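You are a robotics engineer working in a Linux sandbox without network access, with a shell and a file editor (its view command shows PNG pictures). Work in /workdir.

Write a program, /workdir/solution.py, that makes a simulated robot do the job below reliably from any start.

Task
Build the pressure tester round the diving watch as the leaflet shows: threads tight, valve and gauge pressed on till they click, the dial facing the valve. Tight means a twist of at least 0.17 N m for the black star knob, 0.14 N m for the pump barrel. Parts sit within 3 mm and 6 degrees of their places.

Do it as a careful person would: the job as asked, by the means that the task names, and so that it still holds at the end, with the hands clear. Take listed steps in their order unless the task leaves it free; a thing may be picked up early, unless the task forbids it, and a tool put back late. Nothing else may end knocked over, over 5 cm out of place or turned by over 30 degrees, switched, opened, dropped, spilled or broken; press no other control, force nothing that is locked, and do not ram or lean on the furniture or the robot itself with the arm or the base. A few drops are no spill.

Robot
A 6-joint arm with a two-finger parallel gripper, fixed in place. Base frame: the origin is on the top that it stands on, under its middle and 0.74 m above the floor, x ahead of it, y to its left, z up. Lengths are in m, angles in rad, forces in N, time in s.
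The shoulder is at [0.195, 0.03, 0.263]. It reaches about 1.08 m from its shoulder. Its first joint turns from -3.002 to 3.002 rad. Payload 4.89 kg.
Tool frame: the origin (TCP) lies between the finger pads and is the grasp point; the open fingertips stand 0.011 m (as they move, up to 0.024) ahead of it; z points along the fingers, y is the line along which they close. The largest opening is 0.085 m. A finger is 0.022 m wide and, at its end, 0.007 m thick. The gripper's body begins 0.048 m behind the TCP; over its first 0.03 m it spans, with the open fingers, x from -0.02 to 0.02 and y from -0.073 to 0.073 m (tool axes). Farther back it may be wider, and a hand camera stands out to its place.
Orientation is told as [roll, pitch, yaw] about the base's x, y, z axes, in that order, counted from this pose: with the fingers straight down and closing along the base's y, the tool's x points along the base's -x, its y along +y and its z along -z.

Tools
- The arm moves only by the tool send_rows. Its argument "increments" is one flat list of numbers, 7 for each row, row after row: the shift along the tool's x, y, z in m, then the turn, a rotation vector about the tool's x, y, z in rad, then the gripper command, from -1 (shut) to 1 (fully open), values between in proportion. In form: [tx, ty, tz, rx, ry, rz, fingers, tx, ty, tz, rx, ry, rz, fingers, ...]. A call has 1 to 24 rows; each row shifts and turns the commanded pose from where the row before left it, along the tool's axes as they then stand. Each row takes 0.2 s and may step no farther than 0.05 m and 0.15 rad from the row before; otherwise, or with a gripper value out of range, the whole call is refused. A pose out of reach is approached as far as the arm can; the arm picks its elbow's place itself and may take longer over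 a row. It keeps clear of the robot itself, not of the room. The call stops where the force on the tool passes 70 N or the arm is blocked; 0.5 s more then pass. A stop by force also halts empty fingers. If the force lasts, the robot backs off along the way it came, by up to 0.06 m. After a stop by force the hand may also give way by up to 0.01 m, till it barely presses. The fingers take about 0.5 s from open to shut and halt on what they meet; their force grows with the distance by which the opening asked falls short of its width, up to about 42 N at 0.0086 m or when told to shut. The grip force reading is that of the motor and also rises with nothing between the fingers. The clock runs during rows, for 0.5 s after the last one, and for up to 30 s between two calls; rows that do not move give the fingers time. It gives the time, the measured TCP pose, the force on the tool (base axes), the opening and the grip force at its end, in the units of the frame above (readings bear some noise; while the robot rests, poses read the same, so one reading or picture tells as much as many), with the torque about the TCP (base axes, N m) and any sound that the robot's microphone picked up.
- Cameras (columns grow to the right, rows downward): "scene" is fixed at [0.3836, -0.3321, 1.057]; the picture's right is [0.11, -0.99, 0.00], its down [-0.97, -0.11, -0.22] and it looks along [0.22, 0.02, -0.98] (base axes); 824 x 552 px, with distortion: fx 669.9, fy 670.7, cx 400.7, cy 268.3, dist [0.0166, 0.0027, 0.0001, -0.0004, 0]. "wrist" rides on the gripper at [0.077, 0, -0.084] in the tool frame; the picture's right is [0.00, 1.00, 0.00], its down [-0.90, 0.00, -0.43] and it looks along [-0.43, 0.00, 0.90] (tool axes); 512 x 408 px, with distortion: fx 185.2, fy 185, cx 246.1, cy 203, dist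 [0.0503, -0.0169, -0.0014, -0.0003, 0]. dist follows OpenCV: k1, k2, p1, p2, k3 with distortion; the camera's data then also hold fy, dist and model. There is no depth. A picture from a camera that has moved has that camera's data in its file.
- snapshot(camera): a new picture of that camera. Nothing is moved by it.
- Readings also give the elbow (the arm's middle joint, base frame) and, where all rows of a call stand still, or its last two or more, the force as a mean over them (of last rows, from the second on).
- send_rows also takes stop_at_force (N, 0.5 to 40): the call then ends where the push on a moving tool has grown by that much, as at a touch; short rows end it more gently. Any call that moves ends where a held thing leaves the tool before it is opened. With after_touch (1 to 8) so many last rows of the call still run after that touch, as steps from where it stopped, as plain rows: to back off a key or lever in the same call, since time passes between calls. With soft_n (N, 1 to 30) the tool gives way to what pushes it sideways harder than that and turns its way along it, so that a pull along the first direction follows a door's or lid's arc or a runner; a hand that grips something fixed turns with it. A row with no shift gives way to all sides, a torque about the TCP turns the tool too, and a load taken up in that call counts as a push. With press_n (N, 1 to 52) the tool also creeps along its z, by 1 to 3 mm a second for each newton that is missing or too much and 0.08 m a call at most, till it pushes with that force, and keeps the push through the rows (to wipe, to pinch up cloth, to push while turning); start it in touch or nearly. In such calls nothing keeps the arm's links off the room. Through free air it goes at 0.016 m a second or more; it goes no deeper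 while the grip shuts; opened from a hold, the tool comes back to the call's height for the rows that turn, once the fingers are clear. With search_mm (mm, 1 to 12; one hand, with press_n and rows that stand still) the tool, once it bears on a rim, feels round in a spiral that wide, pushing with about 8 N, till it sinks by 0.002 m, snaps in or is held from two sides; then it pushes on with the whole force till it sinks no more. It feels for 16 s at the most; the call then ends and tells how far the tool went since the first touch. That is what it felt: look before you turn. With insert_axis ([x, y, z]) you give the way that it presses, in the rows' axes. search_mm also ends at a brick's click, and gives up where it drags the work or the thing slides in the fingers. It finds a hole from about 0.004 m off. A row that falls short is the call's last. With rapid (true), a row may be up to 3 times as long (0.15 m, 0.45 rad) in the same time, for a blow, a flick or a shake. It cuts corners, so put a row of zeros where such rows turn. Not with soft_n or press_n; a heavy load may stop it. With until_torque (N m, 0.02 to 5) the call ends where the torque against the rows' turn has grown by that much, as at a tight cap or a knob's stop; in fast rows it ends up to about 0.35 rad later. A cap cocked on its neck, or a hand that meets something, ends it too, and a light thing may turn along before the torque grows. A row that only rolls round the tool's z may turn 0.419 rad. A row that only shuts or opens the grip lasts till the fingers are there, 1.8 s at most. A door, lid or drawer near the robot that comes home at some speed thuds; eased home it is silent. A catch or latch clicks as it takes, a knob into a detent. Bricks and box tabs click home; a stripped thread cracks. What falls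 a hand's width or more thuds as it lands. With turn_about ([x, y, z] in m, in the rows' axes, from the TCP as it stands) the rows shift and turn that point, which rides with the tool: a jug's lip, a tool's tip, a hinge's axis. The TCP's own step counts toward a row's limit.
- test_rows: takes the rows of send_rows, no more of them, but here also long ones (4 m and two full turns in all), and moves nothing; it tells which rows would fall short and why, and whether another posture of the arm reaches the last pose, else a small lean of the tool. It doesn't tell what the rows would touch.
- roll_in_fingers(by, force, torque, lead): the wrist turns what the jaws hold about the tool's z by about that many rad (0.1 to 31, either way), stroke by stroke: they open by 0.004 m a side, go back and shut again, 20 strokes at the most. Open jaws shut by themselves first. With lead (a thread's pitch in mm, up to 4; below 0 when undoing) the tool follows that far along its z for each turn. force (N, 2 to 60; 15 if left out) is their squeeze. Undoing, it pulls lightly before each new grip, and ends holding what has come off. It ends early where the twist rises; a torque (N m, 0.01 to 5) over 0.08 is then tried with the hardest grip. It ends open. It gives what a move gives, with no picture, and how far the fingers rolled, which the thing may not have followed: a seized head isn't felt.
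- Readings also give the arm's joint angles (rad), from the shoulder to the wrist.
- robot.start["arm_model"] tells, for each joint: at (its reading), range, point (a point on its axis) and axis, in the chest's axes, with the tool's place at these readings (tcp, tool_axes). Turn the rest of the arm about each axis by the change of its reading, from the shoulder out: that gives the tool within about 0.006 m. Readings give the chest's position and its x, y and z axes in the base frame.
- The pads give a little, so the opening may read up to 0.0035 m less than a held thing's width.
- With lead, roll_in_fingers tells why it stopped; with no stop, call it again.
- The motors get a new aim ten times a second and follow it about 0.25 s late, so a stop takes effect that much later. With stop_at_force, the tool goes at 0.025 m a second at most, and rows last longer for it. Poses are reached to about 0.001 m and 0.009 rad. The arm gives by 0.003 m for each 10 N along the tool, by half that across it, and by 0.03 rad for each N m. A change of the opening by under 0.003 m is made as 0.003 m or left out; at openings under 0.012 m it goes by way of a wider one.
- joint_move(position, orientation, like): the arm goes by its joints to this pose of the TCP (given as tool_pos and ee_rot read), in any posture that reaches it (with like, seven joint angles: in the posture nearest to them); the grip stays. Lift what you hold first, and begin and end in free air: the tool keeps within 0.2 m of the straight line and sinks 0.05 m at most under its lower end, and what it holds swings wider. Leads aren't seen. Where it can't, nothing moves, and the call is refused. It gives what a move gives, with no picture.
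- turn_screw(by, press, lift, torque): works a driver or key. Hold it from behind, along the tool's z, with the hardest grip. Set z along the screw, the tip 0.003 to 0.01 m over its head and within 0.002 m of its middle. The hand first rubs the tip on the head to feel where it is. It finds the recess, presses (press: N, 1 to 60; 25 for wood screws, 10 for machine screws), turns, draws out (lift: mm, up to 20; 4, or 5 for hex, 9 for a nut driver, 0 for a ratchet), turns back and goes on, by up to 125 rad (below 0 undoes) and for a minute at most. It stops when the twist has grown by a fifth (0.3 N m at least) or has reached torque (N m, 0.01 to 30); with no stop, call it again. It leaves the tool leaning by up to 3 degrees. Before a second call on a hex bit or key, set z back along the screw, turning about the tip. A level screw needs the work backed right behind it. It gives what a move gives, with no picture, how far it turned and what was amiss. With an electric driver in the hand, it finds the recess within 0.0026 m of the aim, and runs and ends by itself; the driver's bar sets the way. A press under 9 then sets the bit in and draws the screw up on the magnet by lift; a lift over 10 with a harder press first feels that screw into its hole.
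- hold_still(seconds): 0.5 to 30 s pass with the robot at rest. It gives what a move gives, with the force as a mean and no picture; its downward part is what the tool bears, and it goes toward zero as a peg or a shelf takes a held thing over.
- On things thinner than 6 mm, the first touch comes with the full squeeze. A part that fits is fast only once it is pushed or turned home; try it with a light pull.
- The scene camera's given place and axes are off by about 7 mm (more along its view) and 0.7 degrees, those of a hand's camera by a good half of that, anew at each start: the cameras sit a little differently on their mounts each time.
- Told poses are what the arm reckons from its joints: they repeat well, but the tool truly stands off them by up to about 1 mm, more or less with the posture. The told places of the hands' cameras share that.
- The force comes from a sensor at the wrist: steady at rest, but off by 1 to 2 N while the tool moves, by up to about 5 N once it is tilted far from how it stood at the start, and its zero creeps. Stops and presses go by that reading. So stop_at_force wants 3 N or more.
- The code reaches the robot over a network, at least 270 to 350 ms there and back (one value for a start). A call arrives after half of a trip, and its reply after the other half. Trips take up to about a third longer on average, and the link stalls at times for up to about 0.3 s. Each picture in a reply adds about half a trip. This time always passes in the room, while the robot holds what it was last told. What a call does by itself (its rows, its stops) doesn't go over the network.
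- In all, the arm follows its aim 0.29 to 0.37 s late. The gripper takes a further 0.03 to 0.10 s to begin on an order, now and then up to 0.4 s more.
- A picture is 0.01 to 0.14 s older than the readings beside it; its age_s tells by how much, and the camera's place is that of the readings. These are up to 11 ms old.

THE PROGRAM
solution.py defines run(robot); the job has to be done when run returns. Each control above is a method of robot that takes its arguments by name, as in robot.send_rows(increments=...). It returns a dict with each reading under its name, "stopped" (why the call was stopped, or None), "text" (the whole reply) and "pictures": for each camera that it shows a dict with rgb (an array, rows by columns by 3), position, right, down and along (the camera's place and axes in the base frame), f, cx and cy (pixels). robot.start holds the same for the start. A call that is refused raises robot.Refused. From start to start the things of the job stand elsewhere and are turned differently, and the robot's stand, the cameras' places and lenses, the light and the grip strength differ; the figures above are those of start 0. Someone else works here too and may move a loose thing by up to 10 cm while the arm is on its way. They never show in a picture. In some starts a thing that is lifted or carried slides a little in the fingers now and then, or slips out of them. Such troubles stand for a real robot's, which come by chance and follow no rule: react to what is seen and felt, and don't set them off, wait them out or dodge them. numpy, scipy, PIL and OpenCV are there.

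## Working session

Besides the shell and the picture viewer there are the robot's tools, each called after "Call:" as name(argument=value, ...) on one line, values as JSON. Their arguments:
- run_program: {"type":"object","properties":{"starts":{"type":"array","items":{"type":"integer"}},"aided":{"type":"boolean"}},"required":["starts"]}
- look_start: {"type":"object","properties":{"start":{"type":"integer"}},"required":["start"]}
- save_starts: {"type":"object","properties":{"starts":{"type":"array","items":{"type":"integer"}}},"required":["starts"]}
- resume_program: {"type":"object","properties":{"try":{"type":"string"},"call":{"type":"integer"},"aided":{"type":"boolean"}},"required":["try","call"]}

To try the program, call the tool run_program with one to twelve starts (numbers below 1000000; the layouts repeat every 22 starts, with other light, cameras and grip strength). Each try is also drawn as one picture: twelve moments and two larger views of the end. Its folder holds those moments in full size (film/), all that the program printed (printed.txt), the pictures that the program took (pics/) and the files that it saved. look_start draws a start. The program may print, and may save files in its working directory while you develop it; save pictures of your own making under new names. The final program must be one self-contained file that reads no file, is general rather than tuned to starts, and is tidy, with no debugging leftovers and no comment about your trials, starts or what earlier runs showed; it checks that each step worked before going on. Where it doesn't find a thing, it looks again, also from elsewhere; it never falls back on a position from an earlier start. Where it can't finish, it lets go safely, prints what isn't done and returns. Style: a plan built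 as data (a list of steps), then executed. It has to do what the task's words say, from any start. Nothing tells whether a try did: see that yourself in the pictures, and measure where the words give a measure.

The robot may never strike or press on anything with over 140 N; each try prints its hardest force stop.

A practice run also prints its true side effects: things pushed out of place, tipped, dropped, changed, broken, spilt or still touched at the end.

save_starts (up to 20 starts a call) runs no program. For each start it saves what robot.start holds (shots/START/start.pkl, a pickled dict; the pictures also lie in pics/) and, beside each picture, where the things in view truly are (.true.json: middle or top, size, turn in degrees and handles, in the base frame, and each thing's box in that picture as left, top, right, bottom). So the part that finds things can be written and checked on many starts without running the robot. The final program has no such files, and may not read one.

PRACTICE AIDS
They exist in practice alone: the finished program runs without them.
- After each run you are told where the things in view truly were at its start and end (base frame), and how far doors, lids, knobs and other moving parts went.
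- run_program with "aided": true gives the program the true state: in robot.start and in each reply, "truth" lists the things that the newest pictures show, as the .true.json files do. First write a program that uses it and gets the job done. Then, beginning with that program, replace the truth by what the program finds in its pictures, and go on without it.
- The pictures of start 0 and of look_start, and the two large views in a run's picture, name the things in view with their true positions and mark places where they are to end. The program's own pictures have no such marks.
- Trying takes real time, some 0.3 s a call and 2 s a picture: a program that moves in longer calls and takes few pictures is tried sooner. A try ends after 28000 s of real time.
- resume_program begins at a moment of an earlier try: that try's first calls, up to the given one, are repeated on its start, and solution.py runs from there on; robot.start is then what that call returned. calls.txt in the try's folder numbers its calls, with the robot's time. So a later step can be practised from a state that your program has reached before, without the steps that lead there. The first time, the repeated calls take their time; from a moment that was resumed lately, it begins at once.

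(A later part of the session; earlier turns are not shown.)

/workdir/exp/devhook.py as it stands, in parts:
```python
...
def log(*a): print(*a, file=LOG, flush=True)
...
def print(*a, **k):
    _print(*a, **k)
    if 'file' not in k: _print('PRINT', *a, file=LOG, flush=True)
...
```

```bash
cd /workdir && cat src/65_screwing.py exp/devhook.py exp/e5.py exp/dev.py lq lg
```

```text
# ---------------------------------------------------------------- screwing

PLAY = 0.007
SPINS = turn(Z, round_about(24))
SNUG = 0.1


@dataclass
class Thread:
    """A thread's pitch, and the turns per row with which its seat is approached and then tried."""
    pitch: float
    pace: float
    nudge: float


THREADS = {knob: Thread(1 * MM, 0.12, 0.12), barrel: Thread(1.5 * MM, 0.04, 0.03)}


def screw_grip(kind):
    """The tool's pose on a part that it screws: along its axis, with the pads all over the hold."""
    hold = HOLDS[kind][0]
    return shift(Z * (hold.start[2] + 1) * MM) @ DOWN @ shift(-Z * fingertip(hold.width * MM))


class Screwing:
    """Turns a part on its thread, stroke by stroke. The hand stands round the part, along its axis."""

    def __init__(self, hand, thing, seat):
        self.arm, self.bench, self.hand, self.thing, self.seat = hand.arm, hand.bench, hand, thing, seat
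        self.width, self.thread = HOLDS[thing.kind][0].width * MM, THREADS[thing.kind]
        self.lead = self.thread.pitch / (2 * np.pi)
        self.rest_twist = self.arm.twist

    @property
    def height(self):
        """How far the part is over its seat, as reckoned from the turns."""
        return (self.thing.seat - self.seat)[2, 3]

    def sweep(self):
        """How far the wrist may roll back and forth from here."""
        arm, world, angles = self.arm, self.bench.world(self.thing), np.arange(-60, 61) * 0.1
        poses = self.squared() @ turn(Z, angles)
        free = (np.abs(arm.joints[5] + angles) < 2.95) & (arm_room(joints_for(poses), world) > 0.008)
        free[free] = room_for(hand_points(self.width + PLAY, True), poses[free], world, 0.005) > 0.0015
        free[60] = True
        return angles[np.flatnonzero(~free[:60]).max(initial=-1) + 1], angles[59 + np.append(np.flatnonzero(~free[60:]), 61)[0]]

    def squared(self):
        """The pose next to the tool's own that lies on the part's axis."""
        pose = self.thing.pose @ screw_grip(self.thing.kind)
        return pose @ turn(Z, heading(inverse(pose) @ self.arm.pose))

    def run(self, steps, **options):
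        """Runs rows that turn the part, and says whether the twist stopped them."""
        before = self.arm.joints[5]
        stopped = self.arm.send(steps, **options)
        sunk = np.clip((self.arm.joints[5] - before) * self.lead, 0, max(self.height, 0))
        self.bench.build_in(self.thing, shift(-Z * sunk) @ self.thing.pose)
        return stopped

    def start(self):
        """The first stroke, with the grip in which the part came, and about its axis whatever the tool's."""
        axis = inverse(self.arm.pose) @ self.thing.pose
        step = to_step(axis @ turn(Z, -0.14) @ inverse(axis))
        self.run(np.tile(step, (max(1, int(self.sweep()[1] / 0.14)), 1)), until_torque=1.5 * SNUG)

    def come_round(self):
        """Brings the open fingers down round the part."""
        self.hand.poise(self.thing.pose @ SPINS @ screw_grip(self.thing.kind), self.width + PLAY, self.thing)
        self.bench.sight(self.bench.base, self.bench.snapshot())
        if self.arm.line(self.squared(), stop_at_force=TOUCH):
            raise Trouble(f"the fingers met something on their way to the {self.thing.kind.name}")

    def take_grip(self, wanted):
        """Rolls back with open fingers and shuts them. Returns the angle by which the wrist may then turn."""
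        arm = self.arm
        arm.grip(self.width + PLAY, arm.steps_to(self.squared(), SLOW))
        back, forth = self.sweep()
        angle = min(wanted, forth - back)
        arm.send(rolls(min(0, forth - angle), 0.4))
        arm.settle(self.squared(), 1.2 * MM)
        self.rest_twist = arm.twist
        arm.grip(self.width - 0.009, [(0, 0, 0.0006, 0, 0, 0)])
        if abs(arm.opening - self.width) > 0.004:
            self.thing.seat = None
            raise Trouble(f"the {self.thing.kind.name} is not on its thread")
        return angle

    def run_down(self, short):
        """Screws the part down till it is that much short of its seat, or till it bears."""
        stops = 0
        for _ in range(30):
            if self.height < short + self.lead or stops == 2:
                return
            stops += self.run(rolls(self.take_grip((self.height - short) / self.lead), 0.4), until_torque=SNUG)
        raise Trouble(f"the {self.thing.kind.name} does not go down its thread")

    def tighten(self, torque):
        """Turns the part on, by nudges once it bears, till the twist at rest has twice reached the torque."""
        pace, nudge, twists = self.thread.pace, self.thread.nudge, []
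        for _ in range(12):
            room = self.take_grip(5)
            while room > nudge:
                is_free = len(twists) > 1 and max(twists[-5:]) < SNUG / 2
                angle = min(room, 23 * pace) if is_free else nudge
                if self.run(rolls(angle, pace), **({"until_torque": SNUG} if is_free else {})):
                    twists.append(SNUG)
                else:
                    twists.append(self.arm.twist - self.rest_twist)
                room -= angle
                if np.sum(np.array(twists) >= torque) >= 2 or twists[-1] > 1.6 * torque:
                    return
        raise Trouble(f"the {self.thing.kind.name} does not get tight")

    def leave(self):
        """Opens the fingers, notes where the turning has left the tester, and draws the hand away."""
        self.arm.grip(self.width + PLAY)
        self.bench.sight(self.bench.base, self.bench.snapshot())
        self.hand.back_off()


def rolls(angle, pace):
    count = max(1, int(np.ceil(abs(angle) / pace - 1e-6)))
    return np.tile([0, 0, 0, 0, 0, angle / count], (count, 1))
import os, pickle, time, sys, io
np.set_printoptions(precision=2, suppress=True, linewidth=220)
LOG = open('log.txt', 'w')
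START = int(os.getcwd().split('start')[-1]) if 'start' in os.getcwd() else -1
def log(*a): print(*a, file=LOG, flush=True)
_print = print
def print(*a, **k):
    _print(*a, **k)
    if 'file' not in k: _print('PRINT', *a, file=LOG, flush=True)
def mm(v): return np.round(np.array(v) / MM, 1)
def st(p):
    s = to_step(p); return f'{mm(s[:3])} {np.round(s[3:] / DEG, 1)}'
def short(kind): return kind.name.split()[-1]

class Spy:
    """logs every call"""
    def __init__(self, robot):
        self._r, self.start, self.Refused, self.n, self.truth, self.shots, self.job = robot, robot.start, robot.Refused, 0, {}, [], None
        self.see(robot.start); self.last = {a: b for a, b in robot.start.items() if a not in ('pictures', 'text')}
    def see(self, r):
        T = r.get('truth') or []
        for name in {t['name'] for t in T}:
            x = [t for t in T if t['name'] == name]
            held = self.job and self.job.bench.held and self.job.bench.held.kind.name == name
            if name in self.truth and name != 'black star knob' and len(x) == 1 and name in KINDS and not held:
                d = norm(np.subtract(x[0]['centre'], self.truth[name][0]['centre']))
                if d > 0.006: log('  SHIFTED', name, round(d / MM), 'tilt', self.truth[name][0]['tilt'], '->', x[0]['tilt'], 'z', x[0]['centre'][2])
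            old = [o for o in self.truth.get(name, []) if name == 'black star knob' and len(x) < 3 and all(norm(np.subtract(o['centre'], t['centre'])) > 0.01 for t in x)]
            self.truth[name] = (x + old)[:3]
    def __getattr__(self, name):
        f = getattr(self._r, name)
        def call(**k):
            r = f(**k); self.n += 1; self.see(r)
            o = {a: b for a, b in k.items() if a not in ('increments', 'insert_axis')}
            rows = len(k.get('increments', [])) // 7
            if name == 'snapshot':
                self.shots.append(dict(n=self.n, cam=k['camera'], pic={a: b for a, b in r['pictures'][k['camera']].items() if a != 'rgb'}, truth=r.get('truth'), opening=self.last['opening']))
                log(self.n, 'snap', len(self.shots) - 1)
            elif name != 'test_rows':
                self.last = {a: b for a, b in r.items() if a not in ('pictures', 'text')}
                known = ('text','pictures','clock','tool_pos','ee_rot','wrist_force','torque','opening','gripper_force','joint angles','elbow','chest position','chest axes','truth','stopped','mean force','mean torque',"joints allow a turn about the tool's z of")
                log(self.n, name[:4], rows, o or '', f"t{r['clock']:.0f}", mm(r['tool_pos']), 'F', np.array(r['wrist_force']), 'T', r['torque'], 'o', mm(r['opening']), r['gripper_force'], (r['stopped'] or '')[:45], {a: b for a, b in r.items() if a not in known and not a.startswith('stopped')} or '')
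            return r
        return call

KINDS = {k.name: k for k in (ring, stand, watch, cylinder, lip_seal, lid, knob, valve, gauge, barrel, plunger, base, leaflet, seal_board, pump_board, knob_board, gear_board)}
class Saver(pickle.Pickler):
    def persistent_id(self, o):
        if isinstance(o, type) and globals().get(o.__name__) is o: return ('cls', o.__name__)
        if isinstance(o, Kind): return ('kind', o.name)
        if isinstance(o, Spy): return ('robot',)
        if isinstance(o, Hold): return next(('hold', k.name, h.index(o)) for k, h in HOLDS.items() if o in h)
def load_job(path, robot):
    class Loader(pickle.Unpickler):
        def persistent_load(self, p):
            return globals()[p[1]] if p[0] == 'cls' else KINDS[p[1]] if p[0] == 'kind' else robot if p[0] == 'robot' else HOLDS[KINDS[p[1]]][p[2]]
    return Loader(open(path, 'rb')).load()
def save_job(job, number):
    job.arm.reply = {a: b for a, b in job.arm.reply.items() if a != 'pictures'}
    Saver(open(f'job_{number}.pkl', 'wb')).dump((job.arm.robot.n, job))
    pickle.dump(job.arm.robot.shots, open('shots.pkl', 'wb'))

def nearest_truth(robot, thing):
    return min(robot.truth.get(thing.kind.name, [None]), key=lambda t: t and norm(thing.centre - t['centre']))
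def err(robot, thing):
    t = thing.pose is not None and nearest_truth(robot, thing)
    return f"err {mm(thing.centre - t['centre'])} tilt {angle_between(thing.pose[:3, 2], Z) / DEG:.1f} true {t['tilt']}" if t else ''
def traced(cls, name, after):
    f = getattr(cls, name)
    def g(self, *a, **k):
        log('>', name); r = f(self, *a, **k); after(self, r, *a); return r
    setattr(cls, name, g)
def _surveyed(s, r, *a):
    o = ''
    for p in s.loose():
        t = p.pose is not None and nearest_truth(s.robot, p)
        o += f" {short(p.kind)}:" + ('MISSING' if p.pose is None else f"{getattr(p, 'quality', 0) * 100:.0f}" + (f"/{norm(p.centre - t['centre']) / MM:.0f}" if t else ''))
    log('SURVEY leaflet', round(s.leaflet_quality, 2), 'boards', [round(float(b.quality), 2) for b in s.boards], 'mount', st(s.camera.error), o)
traced(Bench, 'survey', _surveyed)
traced(Bench, 'locate', lambda s, r, t: log('located', short(t.kind), round(t.quality, 2), mm(t.centre), err(s.robot, t)))
traced(Hand, 'look', lambda s, r, *a: log('in hand', st(s.in_hand @ s.move.on_part), np.round(s.quality, 2), err(s.arm.robot, Thing(s.bench.held.kind, r.tool @ s.in_hand))))
traced(Hand, 'reach_for', lambda s, r, g, *a: log('reached', round(s.last_look, 2), st(inverse(g) @ s.arm.pose)))
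traced(Bench, 'sight', lambda s, r, h, v: log('host seen', round(s.sight_quality, 2), st(inverse(h.pose) @ r), mm(s.base.pose[:2, 3]), round(heading(s.base.pose) / DEG, 1)))
traced(Job, 'insert', lambda s, r, *a: log('inserted', mm(s.height) if r else 'ALREADY', s.arm.load))
traced(Arm, 'push', lambda s, r, f: log('pushed', f, mm(s.pose[:3, 3]), s.load, s.clicks))
traced(Job, 'lower', lambda s, r, f: log('lowered', f, mm(s.height)))
def _yaw(s, p):
    t = nearest_truth(s.arm.robot, s.part_for(p)); b = s.arm.robot.truth.get('tester base')
    return f"yaw {(t['yaw'] - b[0]['yaw'] + 180) % 360 - 180:.0f} z {t['centre'][2]}" if t and b else ''
traced(Job, 'inspect', lambda s, r, p: log('inspected', round(s.quality, 2), mm(s.offset(p)[:2]), round(s.offset(p)[2] / DEG, 1), err(s.arm.robot, s.part_for(p)), _yaw(s, p)))
traced(Bench, 'look_round', lambda s, r, t: log('looked round', short(t.kind), round(t.quality, 2), err(s.robot, t), [(mm(x['centre']), x['tilt']) for x in s.robot.truth.get(t.kind.name, [])]))
traced(Job, 'press_from_above', lambda s, r, *a: log('pressed', a[-1], s.arm.clicks))
_run = Screwing.run
def srun(self, steps, **o):
    before = self.arm.joints[5]; r = _run(self, steps, **o)
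    self.trace = getattr(self, 'trace', '') + (f" [{self.arm.joints[5] - before:.1f}{'!' * r}]" if len(steps) > 1 else '') + f" {(self.arm.twist - self.rest_twist) * 100:.0f}"
    return r
Screwing.run = srun
traced(Screwing, 'leave', lambda s, r: log('TURNS', getattr(s, 'trace', ''), err(s.arm.robot, s.thing)))
_take = Hand.take
def take(self, thing, m, views):
    log('TAKE', f"lean {m.grip.lean / DEG:.0f} hold {HOLDS[thing.kind].index(m.grip.hold)} at {mm(m.grip.pose[:3, 3])} cost {m.cost:.2f} open {mm(m.opening)} {mm(m.release)} tilts {[round(angle_between((p @ m.on_part)[:3, 2], -Z) / DEG) for p in (thing.pose, m.goal)]} to {mm(m.goal[:3, 3])} tilt {angle_between(m.goal[:3, 2], Z) / DEG:.0f}")
    return _take(self, thing, m, views)
Hand.take = take

DROP, DROPS, RNG = {}, {}, np.random.default_rng(START + 1000)
_follow = Arm.follow
def follow(self, poses, pace):
    """practice: let a carried part fall on the way"""
    job = self.robot.job; held = job.bench.held
    if held and not DROPS.get(held) and len(poses) > 4:
        DROPS[held] = True
        if RNG.random() < DROP.get(held.kind, DROP.get(None, 0)):
            share = RNG.uniform(0.15, 1); k = max(2, int(len(poses) * share))
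            _follow(self, poses[:k], pace)
            way = unit(poses[min(k + 1, len(poses) - 1)][:3, 3] - poses[k - 2][:3, 3]) * pace * (share < 0.95)
            step = np.append(self.pose[:3, :3].T @ way, np.zeros(3))
            tilt = RNG.uniform(0, 0.12) * (RNG.random() < 0.6) * RNG.choice((-1, 1))
            rows = self.rows(np.tile(step * 0.3 + (0, 0, 0, 0, tilt, 0), (4, 1)))
            asked, self.asked = self.asked, min(WIDEST, self.opening + 0.006)
            rows += self.rows(np.tile(step, (4, 1))); self.asked = asked
            rows += self.rows(np.zeros((3, 6)))
            log('INJECTED DROP', short(held.kind), round(share, 2), round(tilt * 4 / DEG))
            self.note(self.robot.send_rows(increments=rows))
            if self.grip_force < 1 or self.opening < 0.002: raise Lost('dropped for practice')
            raise Trouble('practice drop failed')
    return _follow(self, poses, pace)
Arm.follow = follow

RESUME, choose = None, lambda plan: plan
def run(robot):
    robot = Spy(robot); plan, first = choose(list(PLAN)), 0
    if RESUME:
        first = RESUME[1]; robot.n, job = load_job(f'/workdir/runs/{RESUME[0]}/job_{first}.pkl', robot); job.arm.note(robot.start)
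    else:
        job = Job(robot)
    robot.job = job
    try:
        for number, step in list(enumerate(plan))[first:]:
            save_job(job, number); log('=====', number, step.text, 'call', robot.n, 't', robot.last['clock'])
            job.carry_out(step)
        log('===== END', robot.last['clock'])
    except Exception:
        import traceback; log(traceback.format_exc()[-1500:])
    finally:
        save_job(job, 99)
    try:
        job.stand_clear()
    finally:
        pickle.dump(robot.shots, open('shots.pkl', 'wb')); log('cpu', time.process_time())
DROP = {None: 0.4}
FLIP = {25: [lip_seal], 40: [lip_seal, watch], 28: [watch], 29: [lid], 31: [lip_seal], 33: [lid]}.get(START, [])
_carry_out = Job.carry_out
def carry_out(self, step):
    if step.kind in FLIP:
        FLIP.remove(step.kind); thing = self.part_for(step); b = self.bench; DROPS[thing] = True
        try:
            for _ in range(3):
                views = b.locate(thing)
                if thing.pose[2, 2] < -0.5: break
                moves = (plan_move(step.kind, thing.pose, s @ tilted(step.kind, d), b.world(thing), grips_of(step.kind)) for d in (120, 112, 105, 0) for s in b.free_spots(thing, thing.centre))
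                m = next(m for m in moves if m)
                self.hand.take(thing, m, views); self.hand.put_down(m.goal)
        except Trouble as t:
            log('sabotage trouble', t)
            if b.held: self.hand.forget().lose()
            self.hand.back_off()
        log('SABOTAGED', short(step.kind))
    return _carry_out(self, step)
Job.carry_out = carry_out
import sys; sys.path.insert(0,'/workdir')
from lib import *
import pickle,time,glob
from mont import mont
np.set_printoptions(precision=3,suppress=True,linewidth=200)
def load(path):
    d=pickle.load(open(path,'rb')); cam=Camera(); sc=Camera()
    for l in d['log']:
        l['view']=View(l['pic'],cam,l['pose'],l['opening']) if l['cam']=='wrist' else View(l['pic'],sc)
    d['cam']=cam; d['scene']=sc; d['T']={t['name']:t for t in d['start']['truth']}
    return d
def base_truth(d):
    t=d['T']['tester base']; return shift(np.array(t['centre'])*[1,1,0])@turn(Z,t['yaw']*DEG)@shift([-0.0303,0.0024,0])
def bgr(view): return np.clip(view.image[...,::-1]*(165/WHITE_LEVEL),0,255).astype(np.uint8)
def overlay(view,items,centre=None,half=None,size=400,reach=2):
    if centre is None:
        s,p=items[0]; lo,hi=s.at(p).bounds(); centre=(lo.min(0)+hi.max(0))/2; half=half or norm(hi.max(0)-lo.min(0))*0.6
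    c,dep=view.project(centre); k=size/(2*half*view.focal/dep)
    M=np.array([[k,0,size/2-k*c[0]],[0,k,size/2-k*c[1]]])
    im=cv2.warpAffine(bgr(view),M,(size,size),flags=cv2.INTER_CUBIC)
    for s,p in items:
        m=match_edges(view,s,p,reach)
        if m is None: continue
        px=view.project(apply(p,m.points))[0]*k+M[:,2]
        for q,w,o in zip(px,m.weights,m.offsets):
            cv2.circle(im,(int(round(q[0]*8)),int(round(q[1]*8))),8,(0,255,0) if w>0.1 and abs(o)<0.7 else (255,0,255),-1,cv2.LINE_AA,3)
    return im

def calibrated(s,run='009'):
    import os
    d=load(f'runs/{run}_start{s}/data.pkl'); f=f'runs/{run}_start{s}/cal.pkl'
    if os.path.exists(f): d['cam'].error,d['scene'].error,d['base']=pickle.load(open(f,'rb'))
    else:
        V=[l['view'] for l in d['log'] if l['cam']=='wrist']; K=spread_of((5,5,0.3),(0.05,0.05,2))
        B=fit(V[:6],BASE,base_truth(d),(10,8,6,4,3),known=K,camera=d['cam']); d['base']=fit(V,BASE,B,(3,2,2),known=K,camera=d['cam'])
        pickle.dump((d['cam'].error,d['scene'].error,d['base']),open(f,'wb'))
    d['V']=[l['view'] for l in d['log'] if l['cam']=='wrist']
    return d
SOL={'black seal ring':RING,'watch stand':STAND,'diving watch':WATCH,'clear cylinder':CYLINDER,'orange lip seal':LIP_SEAL,'chamber lid':LID,'pump plunger':PLUNGER,'black star knob':KNOB,'pressure gauge':GAUGE,'red bleed valve':VALVE,'pump barrel':BARREL}
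def middle(s):
    p=s.skin(0.002); return (p.min(0)+p.max(0))/2

KINDS = {k.name: k for k in (ring, stand, watch, cylinder, lip_seal, lid, knob, valve, gauge, barrel, plunger, base, leaflet, seal_board, pump_board, knob_board, gear_board)}
def mm(v): return np.round(np.array(v) / MM, 1)
def st(p):
    s = to_step(p); return f'{mm(s[:3])} {np.round(s[3:] / DEG, 1)}'
def state(run,tag):
    d=pickle.load(open(glob.glob(f'runs/{run}*')[0]+f'/state_{tag}.pkl','rb'))
    bench = Bench.__new__(Bench); bench.camera = Camera()
    bench.camera.error, bench.camera.mat, bench.fixtures = d['error'], d['mat'], Solid(*d['fixtures'])
    bench.leaflet=d.get('leaflet'); bench.things = [Thing(KINDS[n], p, s) for n, p, s in d['things']]; bench.base = next(t for t in bench.things if t.kind is base)
    return bench
def shots(run,bench):
    S=pickle.load(open(glob.glob(f'runs/{run}*')[0]+'/shots.pkl','rb')); V=[]
    for s in S:
        v=View(s['pic'],bench.camera,opening=s['last']['opening']); v.tool=v.told@inverse(CAMERA_MOUNT); v.n=s['n']; v.truth=s['reply'].get('truth'); V.append(v)
    return V
def get(bench,kind): return next(t for t in bench.things if t.kind is kind)

import lib, os
class Spy:
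    pass
def job_of(run, number):
    class Loader(pickle.Unpickler):
        def persistent_load(self, p):
            return getattr(lib, p[1]) if p[0] == 'cls' else KINDS[p[1]] if p[0] == 'kind' else None if p[0] == 'robot' else HOLDS[KINDS[p[1]]][p[2]]
    return Loader(open(f'runs/{run}/job_{number}.pkl', 'rb')).load()[1]
def views(run, camera, first=0, last=None):
    S = pickle.load(open(f'runs/{run}/shots.pkl', 'rb'))
    files = sorted((f for f in glob.glob(f'runs/{run}/pics/*.png') if not os.path.basename(f).startswith('000_')), key=lambda f: int(os.path.basename(f).split('_')[0]))
    import json
    k0 = next(k for k, f in enumerate(files) if norm(np.subtract(json.load(open(f[:-3] + 'json'))['position'], S[0]['pic']['position'])) < 3e-4)
    files = files[k0:]
    V = []
    for i, (s, f) in list(enumerate(zip(S, files)))[first:last]:
        if s['cam'] != 'wrist': continue
        v = View(dict(s['pic'], rgb=cv2.imread(f)[..., ::-1]), camera, opening=s['opening']); v.tool = v.told @ inverse(CAMERA_MOUNT); v.n = s['n']; v.i = i; v.truth = s['truth']; V.append(v)
    return V
def truths(V):
    TT = {}
    for v in V:
        for n in KINDS:
            x = [t for t in v.truth or [] if t['name'] == n]
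            if x and len(x) >= len(TT.get(n, [])): TT[n] = x
    return TT
#!/bin/bash
# very compact log: no moves at all
grep -vE '^[0-9]+ (snap|send)|^> |^stroke|^host seen' runs/$1/log.txt | cut -c1-${2:-200}
#!/bin/bash
# compact log: drops plain moves
grep -vE '^[0-9]+ snap|^> |^[0-9]+ send [0-9]+  t.* o [0-9.]+ [0-9.]+  $' runs/$1/log.txt | cut -c1-${2:-200}
```

```bash
cd /workdir && ./lq 021_start31 200 | grep -n -i -E "valve|step" | head -60; ls runs/021_start31 | head -50
```

```text
2:SURVEY leaflet 0.61 boards [0.74, 0.67, 0.76, 0.65] mount [-2.8  0.7  3.7] [-0.2  0.1  0.3]  ring:77/1 stand:76/0 watch:65/1 cylinder:52/1 seal:72/1 lid:64/1 knob:74/1 knob:72/1 knob:70/1 valve:80/1 g
65:SURVEY leaflet 0.63 boards [0.75, 0.76, 0.68, 0.68] mount [-2.9  0.2  4.1] [-0.1  0.1  0.2]  lid:63/4 knob:73/1 knob:73/0 knob:72/0 valve:72/0 gauge:72/1 barrel:77/1 plunger:70/0
138:===== 20 press the valve on call 876 t 1857.7
139:located valve 0.71 [796.7 329.9  10.8] err [-0.3 -0.1 -0.2] tilt 63.6 true 64
143:INJECTED DROP valve 0.98 0
144:PRINT press the valve on: dropped for practice
145:looked round valve 0.71 err [-0.2 -0.5 -0.7] tilt 1.3 true 0 [(array([393., 383.,  13.]), 0)]
146:located valve 0.72 [392.7 382.4  12.5] err [-0.3 -0.6 -0.5] tilt 0.5 true 0
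155:  SHIFTED red bleed valve 184 tilt 12 -> 86 z 0.007
156:PRINT press the valve on: the red bleed valve is not at its seat
157:looked round valve 0.76 err [-1.   1.   1.1] tilt 87.8 true 86 [(array([703., 100.,   7.]), 86)]
158:located valve 0.76 [702.2 100.5   6.7] err [-0.8  0.5 -0.3] tilt 86.4 true 86
163:located valve 0.73 [392.1 384.8  12.4] err [-0.9 -0.2 -0.6] tilt 0.6 true 0
172:  SHIFTED red bleed valve 191 tilt 11 -> 87 z 0.007
173:PRINT press the valve on: the red bleed valve is not at its seat
174:looked round valve 0.75 err [-0.2 -0.3  0.5] tilt 85.2 true 87 [(array([726.,  83.,   7.]), 87)]
175:located valve 0.77 [725.8  82.8   6.6] err [-0.2 -0.2 -0.4] tilt 85.9 true 87
180:located valve 0.74 [393.1 384.7  12.3] err [-0.9 -0.3 -0.7] tilt 0.3 true 0
189:  SHIFTED red bleed valve 146 tilt 4 -> 86 z 0.007
190:PRINT press the valve on: the red bleed valve is not at its seat
191:looked round valve -1  [(array([732., 166.,   7.]), 86)]
192:SURVEY leaflet 0.61 boards [0.83, 0.66, 0.62, 0.64] mount [-1.7  0.5  3.9] [-0.1  0.1  0.3]  valve:65/1 gauge:71/2 barrel:69/1 plunger:68/1
193:located valve 0.66 [730.3 166.2   6.7] err [-1.7  0.2 -0.3] tilt 85.2 true 86
198:located valve 0.55 [393.1 384.9  12.3] err [ 0.1 -1.1 -0.7] tilt 0.8 true 0
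207:  SHIFTED red bleed valve 201 tilt 4 -> 85 z 0.007
208:PRINT press the valve on: the red bleed valve is not at its seat
209:looked round valve -1  [(array([723.,  71.,   7.]), 85)]
210:SURVEY leaflet 0.6 boards [0.8, 0.71, 0.58, 0.68] mount [-2.3  0.   4.7] [-0.2  0.1  0.4]  valve:67/1 gauge:67/2 barrel:77/1 plunger:71/1
211:located valve 0.72 [721.9  71.4   6.9] err [-1.1  0.4 -0.1] tilt 83.0 true 85
216:located valve 0.67 [393.9 384.7  12.1] err [-0.1 -0.3 -0.9] tilt 0.7 true 0
223:PRINT press the valve on: the red bleed valve does not go in
225:located valve 0.71 [393.5 384.3  12.1] err [-0.5  0.3 -0.9] tilt 0.6 true 0
234:  SHIFTED red bleed valve 163 tilt 9 -> 90 z 0.007
235:PRINT press the valve on: the red bleed valve is not at its seat
236:looked round valve 0.74 err [-1.4 -0.8  0.8] tilt 89.5 true 90 [(array([741., 125.,   7.]), 90)]
237:located valve 0.75 [739.7 124.3   6.7] err [-1.3 -0.7 -0.3] tilt 89.8 true 90
242:located valve 0.8 [392.1 382.3   6.8] err [-0.9  0.3 -0.2] tilt 84.5 true 86
247:located valve 0.74 [392.3 383.8  12.3] err [-0.7 -0.2 -0.7] tilt 0.1 true 0
256:  SHIFTED red bleed valve 10 tilt 7 -> 45 z 0.142
257:PRINT press the valve on: the red bleed valve is not at its seat
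260:    job.carry_out(step)
263:    return _carry_out(self, step)
267:    return getattr(self, step.action)(step)
270:    self.inspect(step)
276:    raise Trouble(f"the {step.kind.name} is not at its seat")
277:<run_path>.Trouble: the red bleed valve is not at its seat
calls.txt
film
film.png
job_0.pkl
job_1.pkl
job_10.pkl
job_11.pkl
job_12.pkl
job_13.pkl
job_14.pkl
job_15.pkl
job_16.pkl
job_17.pkl
job_18.pkl
job_19.pkl
job_2.pkl
job_20.pkl
job_3.pkl
job_4.pkl
job_5.pkl
job_6.pkl
job_7.pkl
job_8.pkl
job_9.pkl
job_99.pkl
log.txt
pics
printed.txt
shots.pkl
solution.py
```

```bash
cd /workdir && awk '/===== 20/,0' runs/021_start31/log.txt | grep -vE '^> |snap' | sed -n '28,110p' | cut -c1-190; ./lq 021_start31 200 | sed -n '146,157p'
```

```text
902 send 2  t1928 [412.7 382.8  96.4] F [-0.7  0.  -0.1] T [-0.01, -0.08, -0.06] o 5.3 0.0  
903 send 2  t1930 [412.1 382.9 136.1] F [-1.3  0.6  0.2] T [-0.05, -0.13, 0.02] o 5.3 0.1  
904 send 1  t1932 [412.2 382.9 136.1] F [-1.2  0.4  0.4] T [-0.03, -0.14, 0.0] o 85.1 0.0  
905 send 10  t1935 [435.1 406.  162.5] F [-0.8  0.3  1.2] T [0.01, -0.13, -0.02] o 85.1 0.0  
907 send 15  t1939 [366.2 432.  158.7] F [-0.2  0.1  1.7] T [0.09, 0.04, -0.04] o 85.1 0.2  
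909 send 21  t1945 [346.3 354.2 159. ] F [0.5 0.3 1. ] T [-0.02, 0.16, -0.01] o 85.1 0.2  
911 send 14  t1950 [421.5 333.9 159.2] F [ 0.   0.6 -0.1] T [-0.07, 0.03, -0.03] o 85.1 0.1  
looked round valve 0.71 err [-0.2 -0.5 -0.7] tilt 1.3 true 0 [(array([393., 383.,  13.]), 0)]
913 send 7  t1953 [382.1 389.2  70.4] F [-0.4 -0.1  0.9] T [0.03, -0.02, -0.04] o 85.1 0.1  
915 send 18  t1958 [387.4 379.7  70.5] F [0.2 0.3 0.5] T [-0.02, 0.11, -0.03] o 85.1 0.0  
917 send 14  t1963 [399.7 371.2  70. ] F [-0.4  0.1  0.7] T [-0.01, -0.04, -0.04] o 85.1 0.0  
located valve 0.72 [392.7 382.4  12.5] err [-0.3 -0.6 -0.5] tilt 0.5 true 0
TAKE lean 0 hold 0 at [ 0.   0.  36.8] cost 0.07 open 29.6 29.6 tilts [0, 0] to [749.9 217.9 127.7] tilt 0
919 send 1  t1966 [399.6 371.3  70. ] F [-0.4  0.2  0.9] T [-0.02, -0.03, -0.04] o 29.7 0.1  
920 send 24  t1971 [393.5 381.9  86.3] F [0.  0.3 1.1] T [-0.02, 0.01, -0.05] o 29.7 0.1  
921 send 2  t1973 [393.4 382.1  87.2] F [ 0.  -0.1  1. ] T [0.04, 0.01, -0.06] o 29.7 0.1  
923 send 4  t1975 [393.7 381.9  56.7] F [0.3 0.1 1.1] T [0.01, 0.08, -0.03] o 29.7 0.0  
924 send 2  t1977 [392.9 382.7  56.7] F [0.1 0.3 1.2] T [-0.03, 0.04, -0.03] o 29.7 0.0  
925 send 2  t1978 [393.5 382.   57.8] F [-0.4  0.3  0.8] T [-0.02, -0.04, -0.04] o 29.7 0.0  
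926 send 2  t1979 [392.9 382.6  56.8] F [0.1 0.5 1.2] T [-0.04, 0.05, -0.02] o 29.7 0.1  
927 send 3 {'stop_at_force': 5} t1981 [393.2 382.5  40.7] F [-0.4  0.6  0.8] T [-0.06, -0.03, -0.03] o 29.7 0.1  
928 send 4 {'stop_at_force': 3} t1983 [393.  382.4  35.9] F [-0.2  0.   1.2] T [0.02, -0.01, -0.04] o 29.7 0.0  
reached 0.67 [-0.   0.3  1.2] [ 0.4 -0.1 -0.4]
929 send 1  t1984 [393.  382.4  35.9] F [-0.3 -0.3  1.7] T [0.04, -0.01, -0.03] o 13.6 27.9  
930 send 3 {'stop_at_force': 8} t1986 [392.9 382.3  49. ] F [-0.6 -0.1  0.9] T [0.01, -0.06, -0.05] o 13.6 28.0  
931 send 4  t1988 [393.3 383.1  85.2] F [-0.2 -0.1  1. ] T [0.04, 0.0, -0.06] o 13.6 28.0  
in hand [-1.  -0.2  0. ] [-0.2 -0.3 -0. ] [0.5  0.64] err [-1.4  1.1 -0.9] tilt 0.9 true 0
933 send 24  t1994 [655.7 295.5 203.9] F [-0.7  0.5  0.7] T [-0.05, -0.08, -0.03] o 13.6 27.2  
934 send 9  t1997 [749.9 215.9 209.5] F [-0.8  0.2  1. ] T [0.0, -0.09, -0.02] o 13.6 27.5  
in hand [-1.  -0.2  0. ] [-0.2 -0.3  0. ] [0.61 0.62] err [-0.8  1.7 -0.6] tilt 0.3 true 1
host seen 0.52 [ 0.1 -0.2  0.2] [ 0.1  0.  -0. ] [750.1 244.3] -0.6
936 send 1  t1999 [751.3 217.5 209.3] F [-0.1 -0.2  1.1] T [0.02, 0.01, -0.04] o 13.6 27.8  
937 send 5 {'stop_at_force': 10} t2002 [751.  217.1 173.7] F [-0.7  0.4  1.2] T [-0.04, -0.1, -0.03] o 13.6 27.8  
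in hand [-1.  -0.2  0. ] [-0.2 -0.3 -0. ] [0.52 0.51] err [-0.9  0.8 -0.9] tilt 0.2 true 1
host seen 0.49 [ 0.1 -0.4  0.3] [0.2 0.1 0. ] [750.1 244.6] -0.6
939 send 1  t2004 [750.9 217.1 173.5] F [-0.4  0.2  1.1] T [0.0, -0.05, -0.03] o 13.6 28.1  
940 send 1 {'stop_at_force': 10} t2005 [751.7 217.8 171.2] F [-0.1  0.4  1. ] T [-0.04, 0.01, -0.02] o 13.6 27.7  
941 send 2  t2006 [750.7 217.8 171.4] F [0.  0.2 0.7] T [-0.01, 0.01, -0.02] o 13.6 27.8  
942 send 2  t2008 [750.9 217.7 170. ] F [0.1 0.1 1.2] T [0.02, 0.03, -0.02] o 13.6 28.3  
943 send 2  t2009 [751.2 217.1 171.3] F [0.2 0.2 1.2] T [-0.01, 0.08, -0.03] o 13.6 27.5  
944 send 13 {'stop_at_force': 5} t2012 [751.1 217.5 167.3] F [-0.5  0.4  2.9] T [0.0, 0.01, -0.03] o 13.6 27.6 stopped in row 8: the force on the tool chang 
945 send 3 {'press_n': 10, 'search_mm': 3} t2020 [748.7 213.9 164.7] F [ 1.6 -0.2  2.9] T [0.03, 0.04, -0.04] o 14.0 27.4 stopped in row 3: it sank and bears again, or {'the tool went since 
946 send 1  t2022 [748.8 213.8 166.5] F [1.2 0.1 1.1] T [0.02, 0.09, -0.04] o 14.0 27.1  
947 send 9 {'stop_at_force': 5} t2024 [749.3 214.  165.3] F [0.7 0.  2. ] T [0.05, 0.11, -0.03] o 13.6 27.2 stopped in row 7: the force on the tool chang 
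948 send 8 {'stop_at_force': 5} t2026 [749.4 214.  164.8] F [0.6 0.1 2.5] T [0.04, 0.1, -0.04] o 13.6 27.3 stopped in row 6: the force on the tool chang 
lowered 5 3.2
inserted 3.2 [ 0.4 -0.1  1.3]
949 send 2  t2027 [749.6 213.8 164.3] F [-1.7 -0.2  8.6] T [0.02, 0.13, -0.04] o 13.6 26.9  
pushed 12 [748.8 213.6 164.5] [-1.9 -0.4  7.4] 0
950 send 1  t2028 [749.4 213.9 164.4] F [ 1.9 -1.8  3.5] T [0.0, 0.05, -0.04] o 13.6 27.3  
  SHIFTED red bleed valve 184 tilt 12 -> 86 z 0.007
951 send 4  t2030 [749. 214. 172.] F [-0.1  0.   1.4] T [0.02, 0.01, -0.06] o 29.7 0.1  {'heard': 'thud, thud'}
952 send 3  t2032 [748.8 213.8 201.9] F [-0.3  0.1  1. ] T [0.02, -0.02, -0.04] o 29.7 0.1  
953 send 1  t2033 [748.7 213.8 201.9] F [-0.4  0.4  1.2] T [-0.02, -0.04, -0.04] o 29.7 0.2  
954 send 1  t2035 [748.8 213.8 201.9] F [0.  0.  1.1] T [0.03, 0.02, -0.04] o 85.1 0.0  
955 send 3  t2037 [751.4 228.2 216.7] F [-0.2  0.6  0.9] T [-0.07, 0.02, -0.03] o 85.1 0.1  
957 send 18  t2042 [734.7 228.6 214.7] F [ 0.1 -0.3  1.5] T [0.11, 0.13, -0.01] o 85.1 0.1  
959 send 14  t2046 [760.5 234.8 215.3] F [-0.9  0.   1.2] T [0.05, -0.13, 0.01] o 85.1 0.2  
961 send 24  t2053 [762.2 218.2 210.1] F [-0.7  0.7  1.1] T [-0.07, -0.14, -0.02] o 85.1 0.0  
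962 send 14  t2057 [767.4 209.7 215.5] F [-0.9  0.7  0.9] T [-0.08, -0.13, -0.04] o 85.1 0.1  
964 send 14  t2061 [741.7 202.7 214.9] F [0.4 0.3 0.7] T [-0.05, 0.11, 0.01] o 85.1 0.0  
966 send 18  t2066 [741.7 235.2 214.7] F [ 0.1 -0.2  1.1] T [0.09, 0.07, -0.04] o 85.1 0.0  
PRINT press the valve on: the red bleed valve is not at its seat
968 send 2  t2069 [741.7 234.7 235.3] F [-0.2  0.1  1.7] T [0.07, 0.06, -0.01] o 85.1 0.0  
969 send 5  t2071 [756.2 203.8 197.4] F [0.1 0.3 1.9] T [-0.03, 0.05, -0.01] o 85.1 0.0  
971 send 3  t2074 [747.8 219.2 169.4] F [0.3 0.2 1.2] T [0.0, 0.08, -0.02] o 85.1 0.0  
973 send 19  t2079 [722.  166.4 159.4] F [0.7 0.9 1.3] T [-0.15, 0.16, -0.02] o 85.1 0.0  
975 send 15  t2084 [812.1 178.7 184.9] F [-0.6 -0.1  0.6] T [0.01, -0.08, -0.05] o 85.1 0.1  
977 send 24  t2090 [794.7 241.8 181. ] F [-0.5  0.   1. ] T [0.05, -0.09, -0.03] o 85.1 0.1  
978 send 14  t2094 [785.8 277.5 185.9] F [-0.3 -0.3  1.6] T [0.15, -0.07, -0.05] o 85.1 0.1  
980 send 3  t2096 [767.3 273.3 226.1] F [-1.   0.   1.3] T [0.07, -0.13, -0.01] o 85.1 0.0  
982 send 18  t2102 [753.2 243.6 231.6] F [0.6 0.4 1.6] T [-0.01, 0.13, -0.04] o 85.1 0.0  
looked round valve 0.76 err [-1.   1.   1.1] tilt 87.8 true 86 [(array([703., 100.,   7.]), 86)]
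984 send 8  t2106 [715.8 101.3  65.2] F [0.4 0.  1.3] T [0.03, 0.08, -0.03] o 85.1 0.1  
986 send 18  t2112 [705.7  94.3  66.3] F [0.  0.4 0.6] T [-0.04, 0.02, -0.01] o 85.1 0.1  
988 send 24  t2118 [705.9 101.1  86.5] F [-0.3  0.3  0.9] T [-0.01, -0.08, -0.03] o 85.1 0.2  
989 send 15  t2122 [708.4 104.4  66.6] F [-0.6 -0.2  1.8] T [0.09, -0.17, 0.0] o 85.1 0.0  
located valve 0.76 [702.2 100.5   6.7] err [-0.8  0.5 -0.3] tilt 86.4 true 86
TAKE lean 60 hold 0 at [22.1  0.  25.1] cost 1.37 open 29.6 29.6 tilts [26, 60] to [392.7 384.2  -0. ] tilt 0
991 send 1  t2126 [708.5 104.4  66.9] F [-0.4 -0.2  1.4] T [0.09, -0.11, -0.03] o 29.9 0.0  
992 send 24  t2132 [700.3  78.4  68.6] F [0.  0.7 0.5] T [-0.07, 0.03, -0.02] o 29.9 0.0  
993 send 10  t2134 [694.2  68.6  74.7] F [0.2 0.5 0.6] T [-0.08, 0.08, 0.0] o 29.9 0.0  
995 send 4  t2137 [697.6  80.9  46.8] F [-0.1 -0.1  0.9] T [-0.03, 0.04, -0.01] o 29.9 0.1  
located valve 0.72 [392.7 382.4  12.5] err [-0.3 -0.6 -0.5] tilt 0.5 true 0
TAKE lean 0 hold 0 at [ 0.   0.  36.8] cost 0.07 open 29.6 29.6 tilts [0, 0] to [749.9 217.9 127.7] tilt 0
reached 0.67 [-0.   0.3  1.2] [ 0.4 -0.1 -0.4]
in hand [-1.  -0.2  0. ] [-0.2 -0.3 -0. ] [0.5  0.64] err [-1.4  1.1 -0.9] tilt 0.9 true 0
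in hand [-1.  -0.2  0. ] [-0.2 -0.3  0. ] [0.61 0.62] err [-0.8  1.7 -0.6] tilt 0.3 true 1
in hand [-1.  -0.2  0. ] [-0.2 -0.3 -0. ] [0.52 0.51] err [-0.9  0.8 -0.9] tilt 0.2 true 1
lowered 5 3.2
inserted 3.2 [ 0.4 -0.1  1.3]
pushed 12 [748.8 213.6 164.5] [-1.9 -0.4  7.4] 0
  SHIFTED red bleed valve 184 tilt 12 -> 86 z 0.007
PRINT press the valve on: the red bleed valve is not at its seat
looked round valve 0.76 err [-1.   1.   1.1] tilt 87.8 true 86 [(array([703., 100.,   7.]), 86)]
```

```bash
cd /workdir && cat > exp/t60.py <<'EOF'
import glob, re, sys
word = sys.argv[1]
for d in sorted(glob.glob('runs/019_*') + glob.glob('runs/020_*') + glob.glob('runs/021_*')):
    L = open(d + '/log.txt').read().split('\n')
    on = False; out = []; last_in = ''
    for i, l in enumerate(L):
        if l.startswith('====='): on = word in l
        if not on: continue
        if l.startswith('in hand'): last_in = l[l.find('err'):]
        m = re.match(r"\d+ send \d+ (\{.*?\})? t\d+ \[(.*?)\] F \[(.*?)\]", l)
        if m and 'search_mm' in l:
            p = re.match(r"\d+ send \d+ (\{.*?\})? t\d+ \[(.*?)\] F \[(.*?)\]", L[i-1])
            a = [float(x) for x in p.group(2).split()]; b = [float(x) for x in m.group(2).split()]
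            out.append(f"SEARCH d({b[0]-a[0]:.1f},{b[1]-a[1]:.1f},{b[2]-a[2]:.1f})")
        if l.startswith('inserted'): out.append('\n     [' + last_in + '] ins ' + l.split()[1])
        if l.startswith('pushed'): out.append('p' + l.split()[1] + '/' + l.split(']')[0].split()[-1] + ('C' if l.split()[-1] != '0' else ''))
        if l.startswith('pressed'): out.append('PRESS' + l.split()[1] + '/' + l.split()[2])
        if l.startswith('inspected'): out.append('{' + l[l.find('true'):] + '}')
        if l.startswith('PRINT'): out.append('!!' + l[-22:])
    print(d[5:], ' '.join(out))
EOF
python3 exp/t60.py 'the valve on'
```

```text
019_start0 SEARCH d(0.9,-0.1,-7.5) 
     [err [ 0.7 -1.1 -0.3] tilt 6.3 true 7] ins 2.4 p12/151.3 p20/149.5 p28/145.6C {true 3}
019_start1 !!ped out of the fingers SEARCH d(-2.4,-1.7,-5.5) 
     [err [1.2 0.6 0.5] tilt 1.1 true 2] ins 2.5 p12/151.5 p20/150.2 p28/149.4 p36/147.2C {true 6}
019_start11 SEARCH d(-3.6,0.9,-4.2) !!ped out of the fingers !! bleed valve was found !! bleed valve was found !! bleed valve was found !! bleed valve was found
019_start13 SEARCH d(1.7,-1.6,-3.9) 
     [err [-1.4 -1.5 -0.5] tilt 0.6 true 1] ins 2.9 p12/148.2 p20/147.1 p28/145.5 p36/138.8C {true 7} !!lve does not sit right {true 7} !!lve does not sit right {true 7} !!lve does not sit right {true 7} !!lve does not sit right {true 7} !!lve does not sit right
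019_start2 
019_start3 SEARCH d(0.8,-1.0,-6.2) 
     [err [-1.2 -2.3  2.2] tilt 0.5 true 6] ins 4.7 p12/141.2 p20/139.7 p28/135.C {true 1}
019_start4 !!ped out of the fingers SEARCH d(2.4,-3.7,-4.5) 
     [err [ 1.3 -1.9  0.2] tilt 0.6 true 2] ins 3.5 p12/155.2 p20/154.8 p28/152.5 p36/150.3 p44/145.5C {true 3}
019_start5 SEARCH d(1.8,1.1,-7.2) 
     [err [-2.  -1.4 -0.6] tilt 1.0 true 4] ins 3.8 p12/160.7 p20/159. p28/155.C {true 2}
019_start6 
019_start7 
019_start8 SEARCH d(0.6,-1.1,-5.3) 
     [err [-0.6  2.5  0.7] tilt 0.4 true 2] ins 1.7 p12/152.9 p20/152.4 p28/150.8 p36/148.1 {true 22} {true 26} !!d valve does not click SEARCH d(-0.3,-3.0,-2.9) 
     [err [ 0.7 -0.6  0.2] tilt 0.4 true 2] ins 4.1 p12/165.9 p20/164.8 p28/163.3 p36/161.1 p44/154.5 {true 9} {true 5} {true 0}
019_start9 SEARCH d(1.2,1.6,-7.5) 
     [err [-1.2  0.1  0. ] tilt 0.5 true 2] ins -1.1 p12/153.1 p20/151.8C {true 6} !!lve does not sit right {true 6} !!lve does not sit right {true 6} !!lve does not sit right {true 6} !!lve does not sit right {true 6} !!lve does not sit right
020_start10 SEARCH d(-3.2,1.9,-2.4) 
     [err [ 1.3 -0.9  0.1] tilt 0.4 true 2] ins 4.2 p12/164.9 p20/164. p28/162.2 p36/157.1 {true 1 yaw -34 z 0.141} PRESS40/1 {true 0 yaw -34 z 0.136}
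020_start12 SEARCH d(2.0,-0.6,-3.7) 
     [err [0.3 0.3 0.1] tilt 0.5 true 1] ins 3.5 p12/165. p20/163.8 p28/161.2 p36/155.7C {true 5 yaw -56 z 0.137}
020_start15 SEARCH d(-1.8,1.5,-1.7) !!d valve does not go in SEARCH d(1.1,-1.4,-3.1) 
     [err [ 0.5 -0.2 -0. ] tilt 0.4 true 3] ins 4.2 p12/162.8 p20/161.4 p28/157.6C {true 6 yaw 102 z 0.137} PRESS40/1 {true 3 yaw 101 z 0.137}
020_start16 SEARCH d(-2.1,-0.2,-2.1) 
     [err [ 1.1 -0.9 -0.9] tilt 0.3 true 4] ins 4.1 p12/164.6 p20/164.1 p28/161.5 p36/156.2 {true 0 yaw -124 z 0.141} PRESS40/1 {true 1 yaw -124 z 0.136}
020_start18 
020_start19 SEARCH d(-3.3,-1.1,-3.0) 
     [err [ 1.  -0.3 -0.6] tilt 0.6 true 0] ins 4.0 p12/164.4 p20/163.9 p28/161.8 p36/156.5 {true 1 yaw -34 z 0.141} PRESS40/1 {true 0 yaw -34 z 0.136}
020_start2 !!d valve has been moved SEARCH d(-1.7,1.1,-1.8) 
     [err [ 1.9 -0.3 -0.6] tilt 0.9 true 1] ins 4.6 p12/165.4 p20/164.8 p28/162.9 p36/159.2 {true 0 yaw 123 z 0.141} PRESS40/1 {true 0 yaw 123 z 0.136}
020_start20 SEARCH d(0.2,3.0,-5.5) 
     [err [ 0.9  0.4 -0.6] tilt 0.7 true 0] ins 2.8 p12/164.3 p20/162.8 p28/159.4C {true 2 yaw 104 z 0.137}
020_start21 SEARCH d(1.0,-0.2,-6.9) 
     [err [ 0.7 -0.7 -0.1] tilt 0.3 true 0] ins -0.2 {true 3 yaw 147 z 0.137}
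020_start3 
021_start22 
021_start25 
021_start28 
021_start29 
021_start31 !!: dropped for practice SEARCH d(-2.4,-3.6,-2.6) 
     [err [-0.9  0.8 -0.9] tilt 0.2 true 1] ins 3.2 p12/164.5 !!lve is not at its seat SEARCH d(-1.8,-3.1,-2.6) 
     [err [-1.   1.4 -0.5] tilt 0.1 true 1] ins 3.4 p12/164.7 !!lve is not at its seat SEARCH d(-1.6,-1.8,-3.0) 
     [err [-0.  -0.6 -0.5] tilt 0.1 true 3] ins 4.8 p12/165.7 !!lve is not at its seat SEARCH d(-1.3,-1.6,-2.8) 
     [err [-1.2  0.2 -1.1] tilt 0.2 true 2] ins 3.6 p12/164.8 !!lve is not at its seat SEARCH d(-2.3,-2.0,-3.1) !!d valve does not go in SEARCH d(-1.6,-3.3,-3.6) 
     [err [-0.8  0.4 -1.1] tilt 0.1 true 1] ins 3.3 p12/163.2 !!lve is not at its seat SEARCH d(1.8,1.9,-2.9) 
     [err [-0.9 -0.8 -1. ] tilt 0.7 true 2] ins 3.8 p12/164.9 !!lve is not at its seat
021_start33 !!: dropped for practice SEARCH d(-2.6,1.8,-3.3) !!d valve does not go in SEARCH d(-1.5,1.6,-4.1) 
     [err [ 0.2 -1.1 -0.7] tilt 0.4 true 0] ins 3.5 p12/164.1 !!lve is not at its seat SEARCH d(3.0,-0.2,-7.5) 
     [err [-0.6 -0.7 -0.4] tilt 0.5 true 0] ins 2.4 p12/163.3 !!lve is not at its seat SEARCH d(0.8,-1.4,-4.2) 
     [err [ 0.2 -1.3 -0.7] tilt 0.3 true 0] ins 3.4 p12/164.2 !!lve is not at its seat SEARCH d(-1.8,-0.9,-6.0) 
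     [err [-0.5 -0.7 -0.2] tilt 0.5 true 1] ins 1.6 p12/161.6 {true 3 yaw 12 z 0.141} PRESS40/1 {true 0 yaw 11 z 0.136}
021_start35 
021_start39 SEARCH d(-2.1,-2.2,-4.8) 
     [err [0.5 0.8 0.4] tilt 1.2 true 2] ins 3.9 p12/164.9 !!lve is not at its seat SEARCH d(0.6,-1.0,-3.1) !!d valve does not go in SEARCH d(-1.5,1.0,-3.4) !!d valve does not go in SEARCH d(1.7,-0.1,-3.7) !!d valve does not go in SEARCH d(-0.4,-1.8,-3.4) 
     [err [ 1.5  1.8 -1.4] tilt 0.9 true 1] ins 4.8 p12/164.8 {true 3 yaw 102 z 0.145} PRESS40/1 {true 0 yaw 102 z 0.136}
021_start40 !!: dropped for practice SEARCH d(1.5,0.7,-3.8) 
     [err [-0.5 -0.8 -0.2] tilt 0.2 true 2] ins 4.7 p12/165.5 !!lve is not at its seat !! bleed valve was found !! bleed valve was found !! bleed valve was found !! bleed valve was found !! bleed valve was found !! bleed valve was found
021_start58 
```

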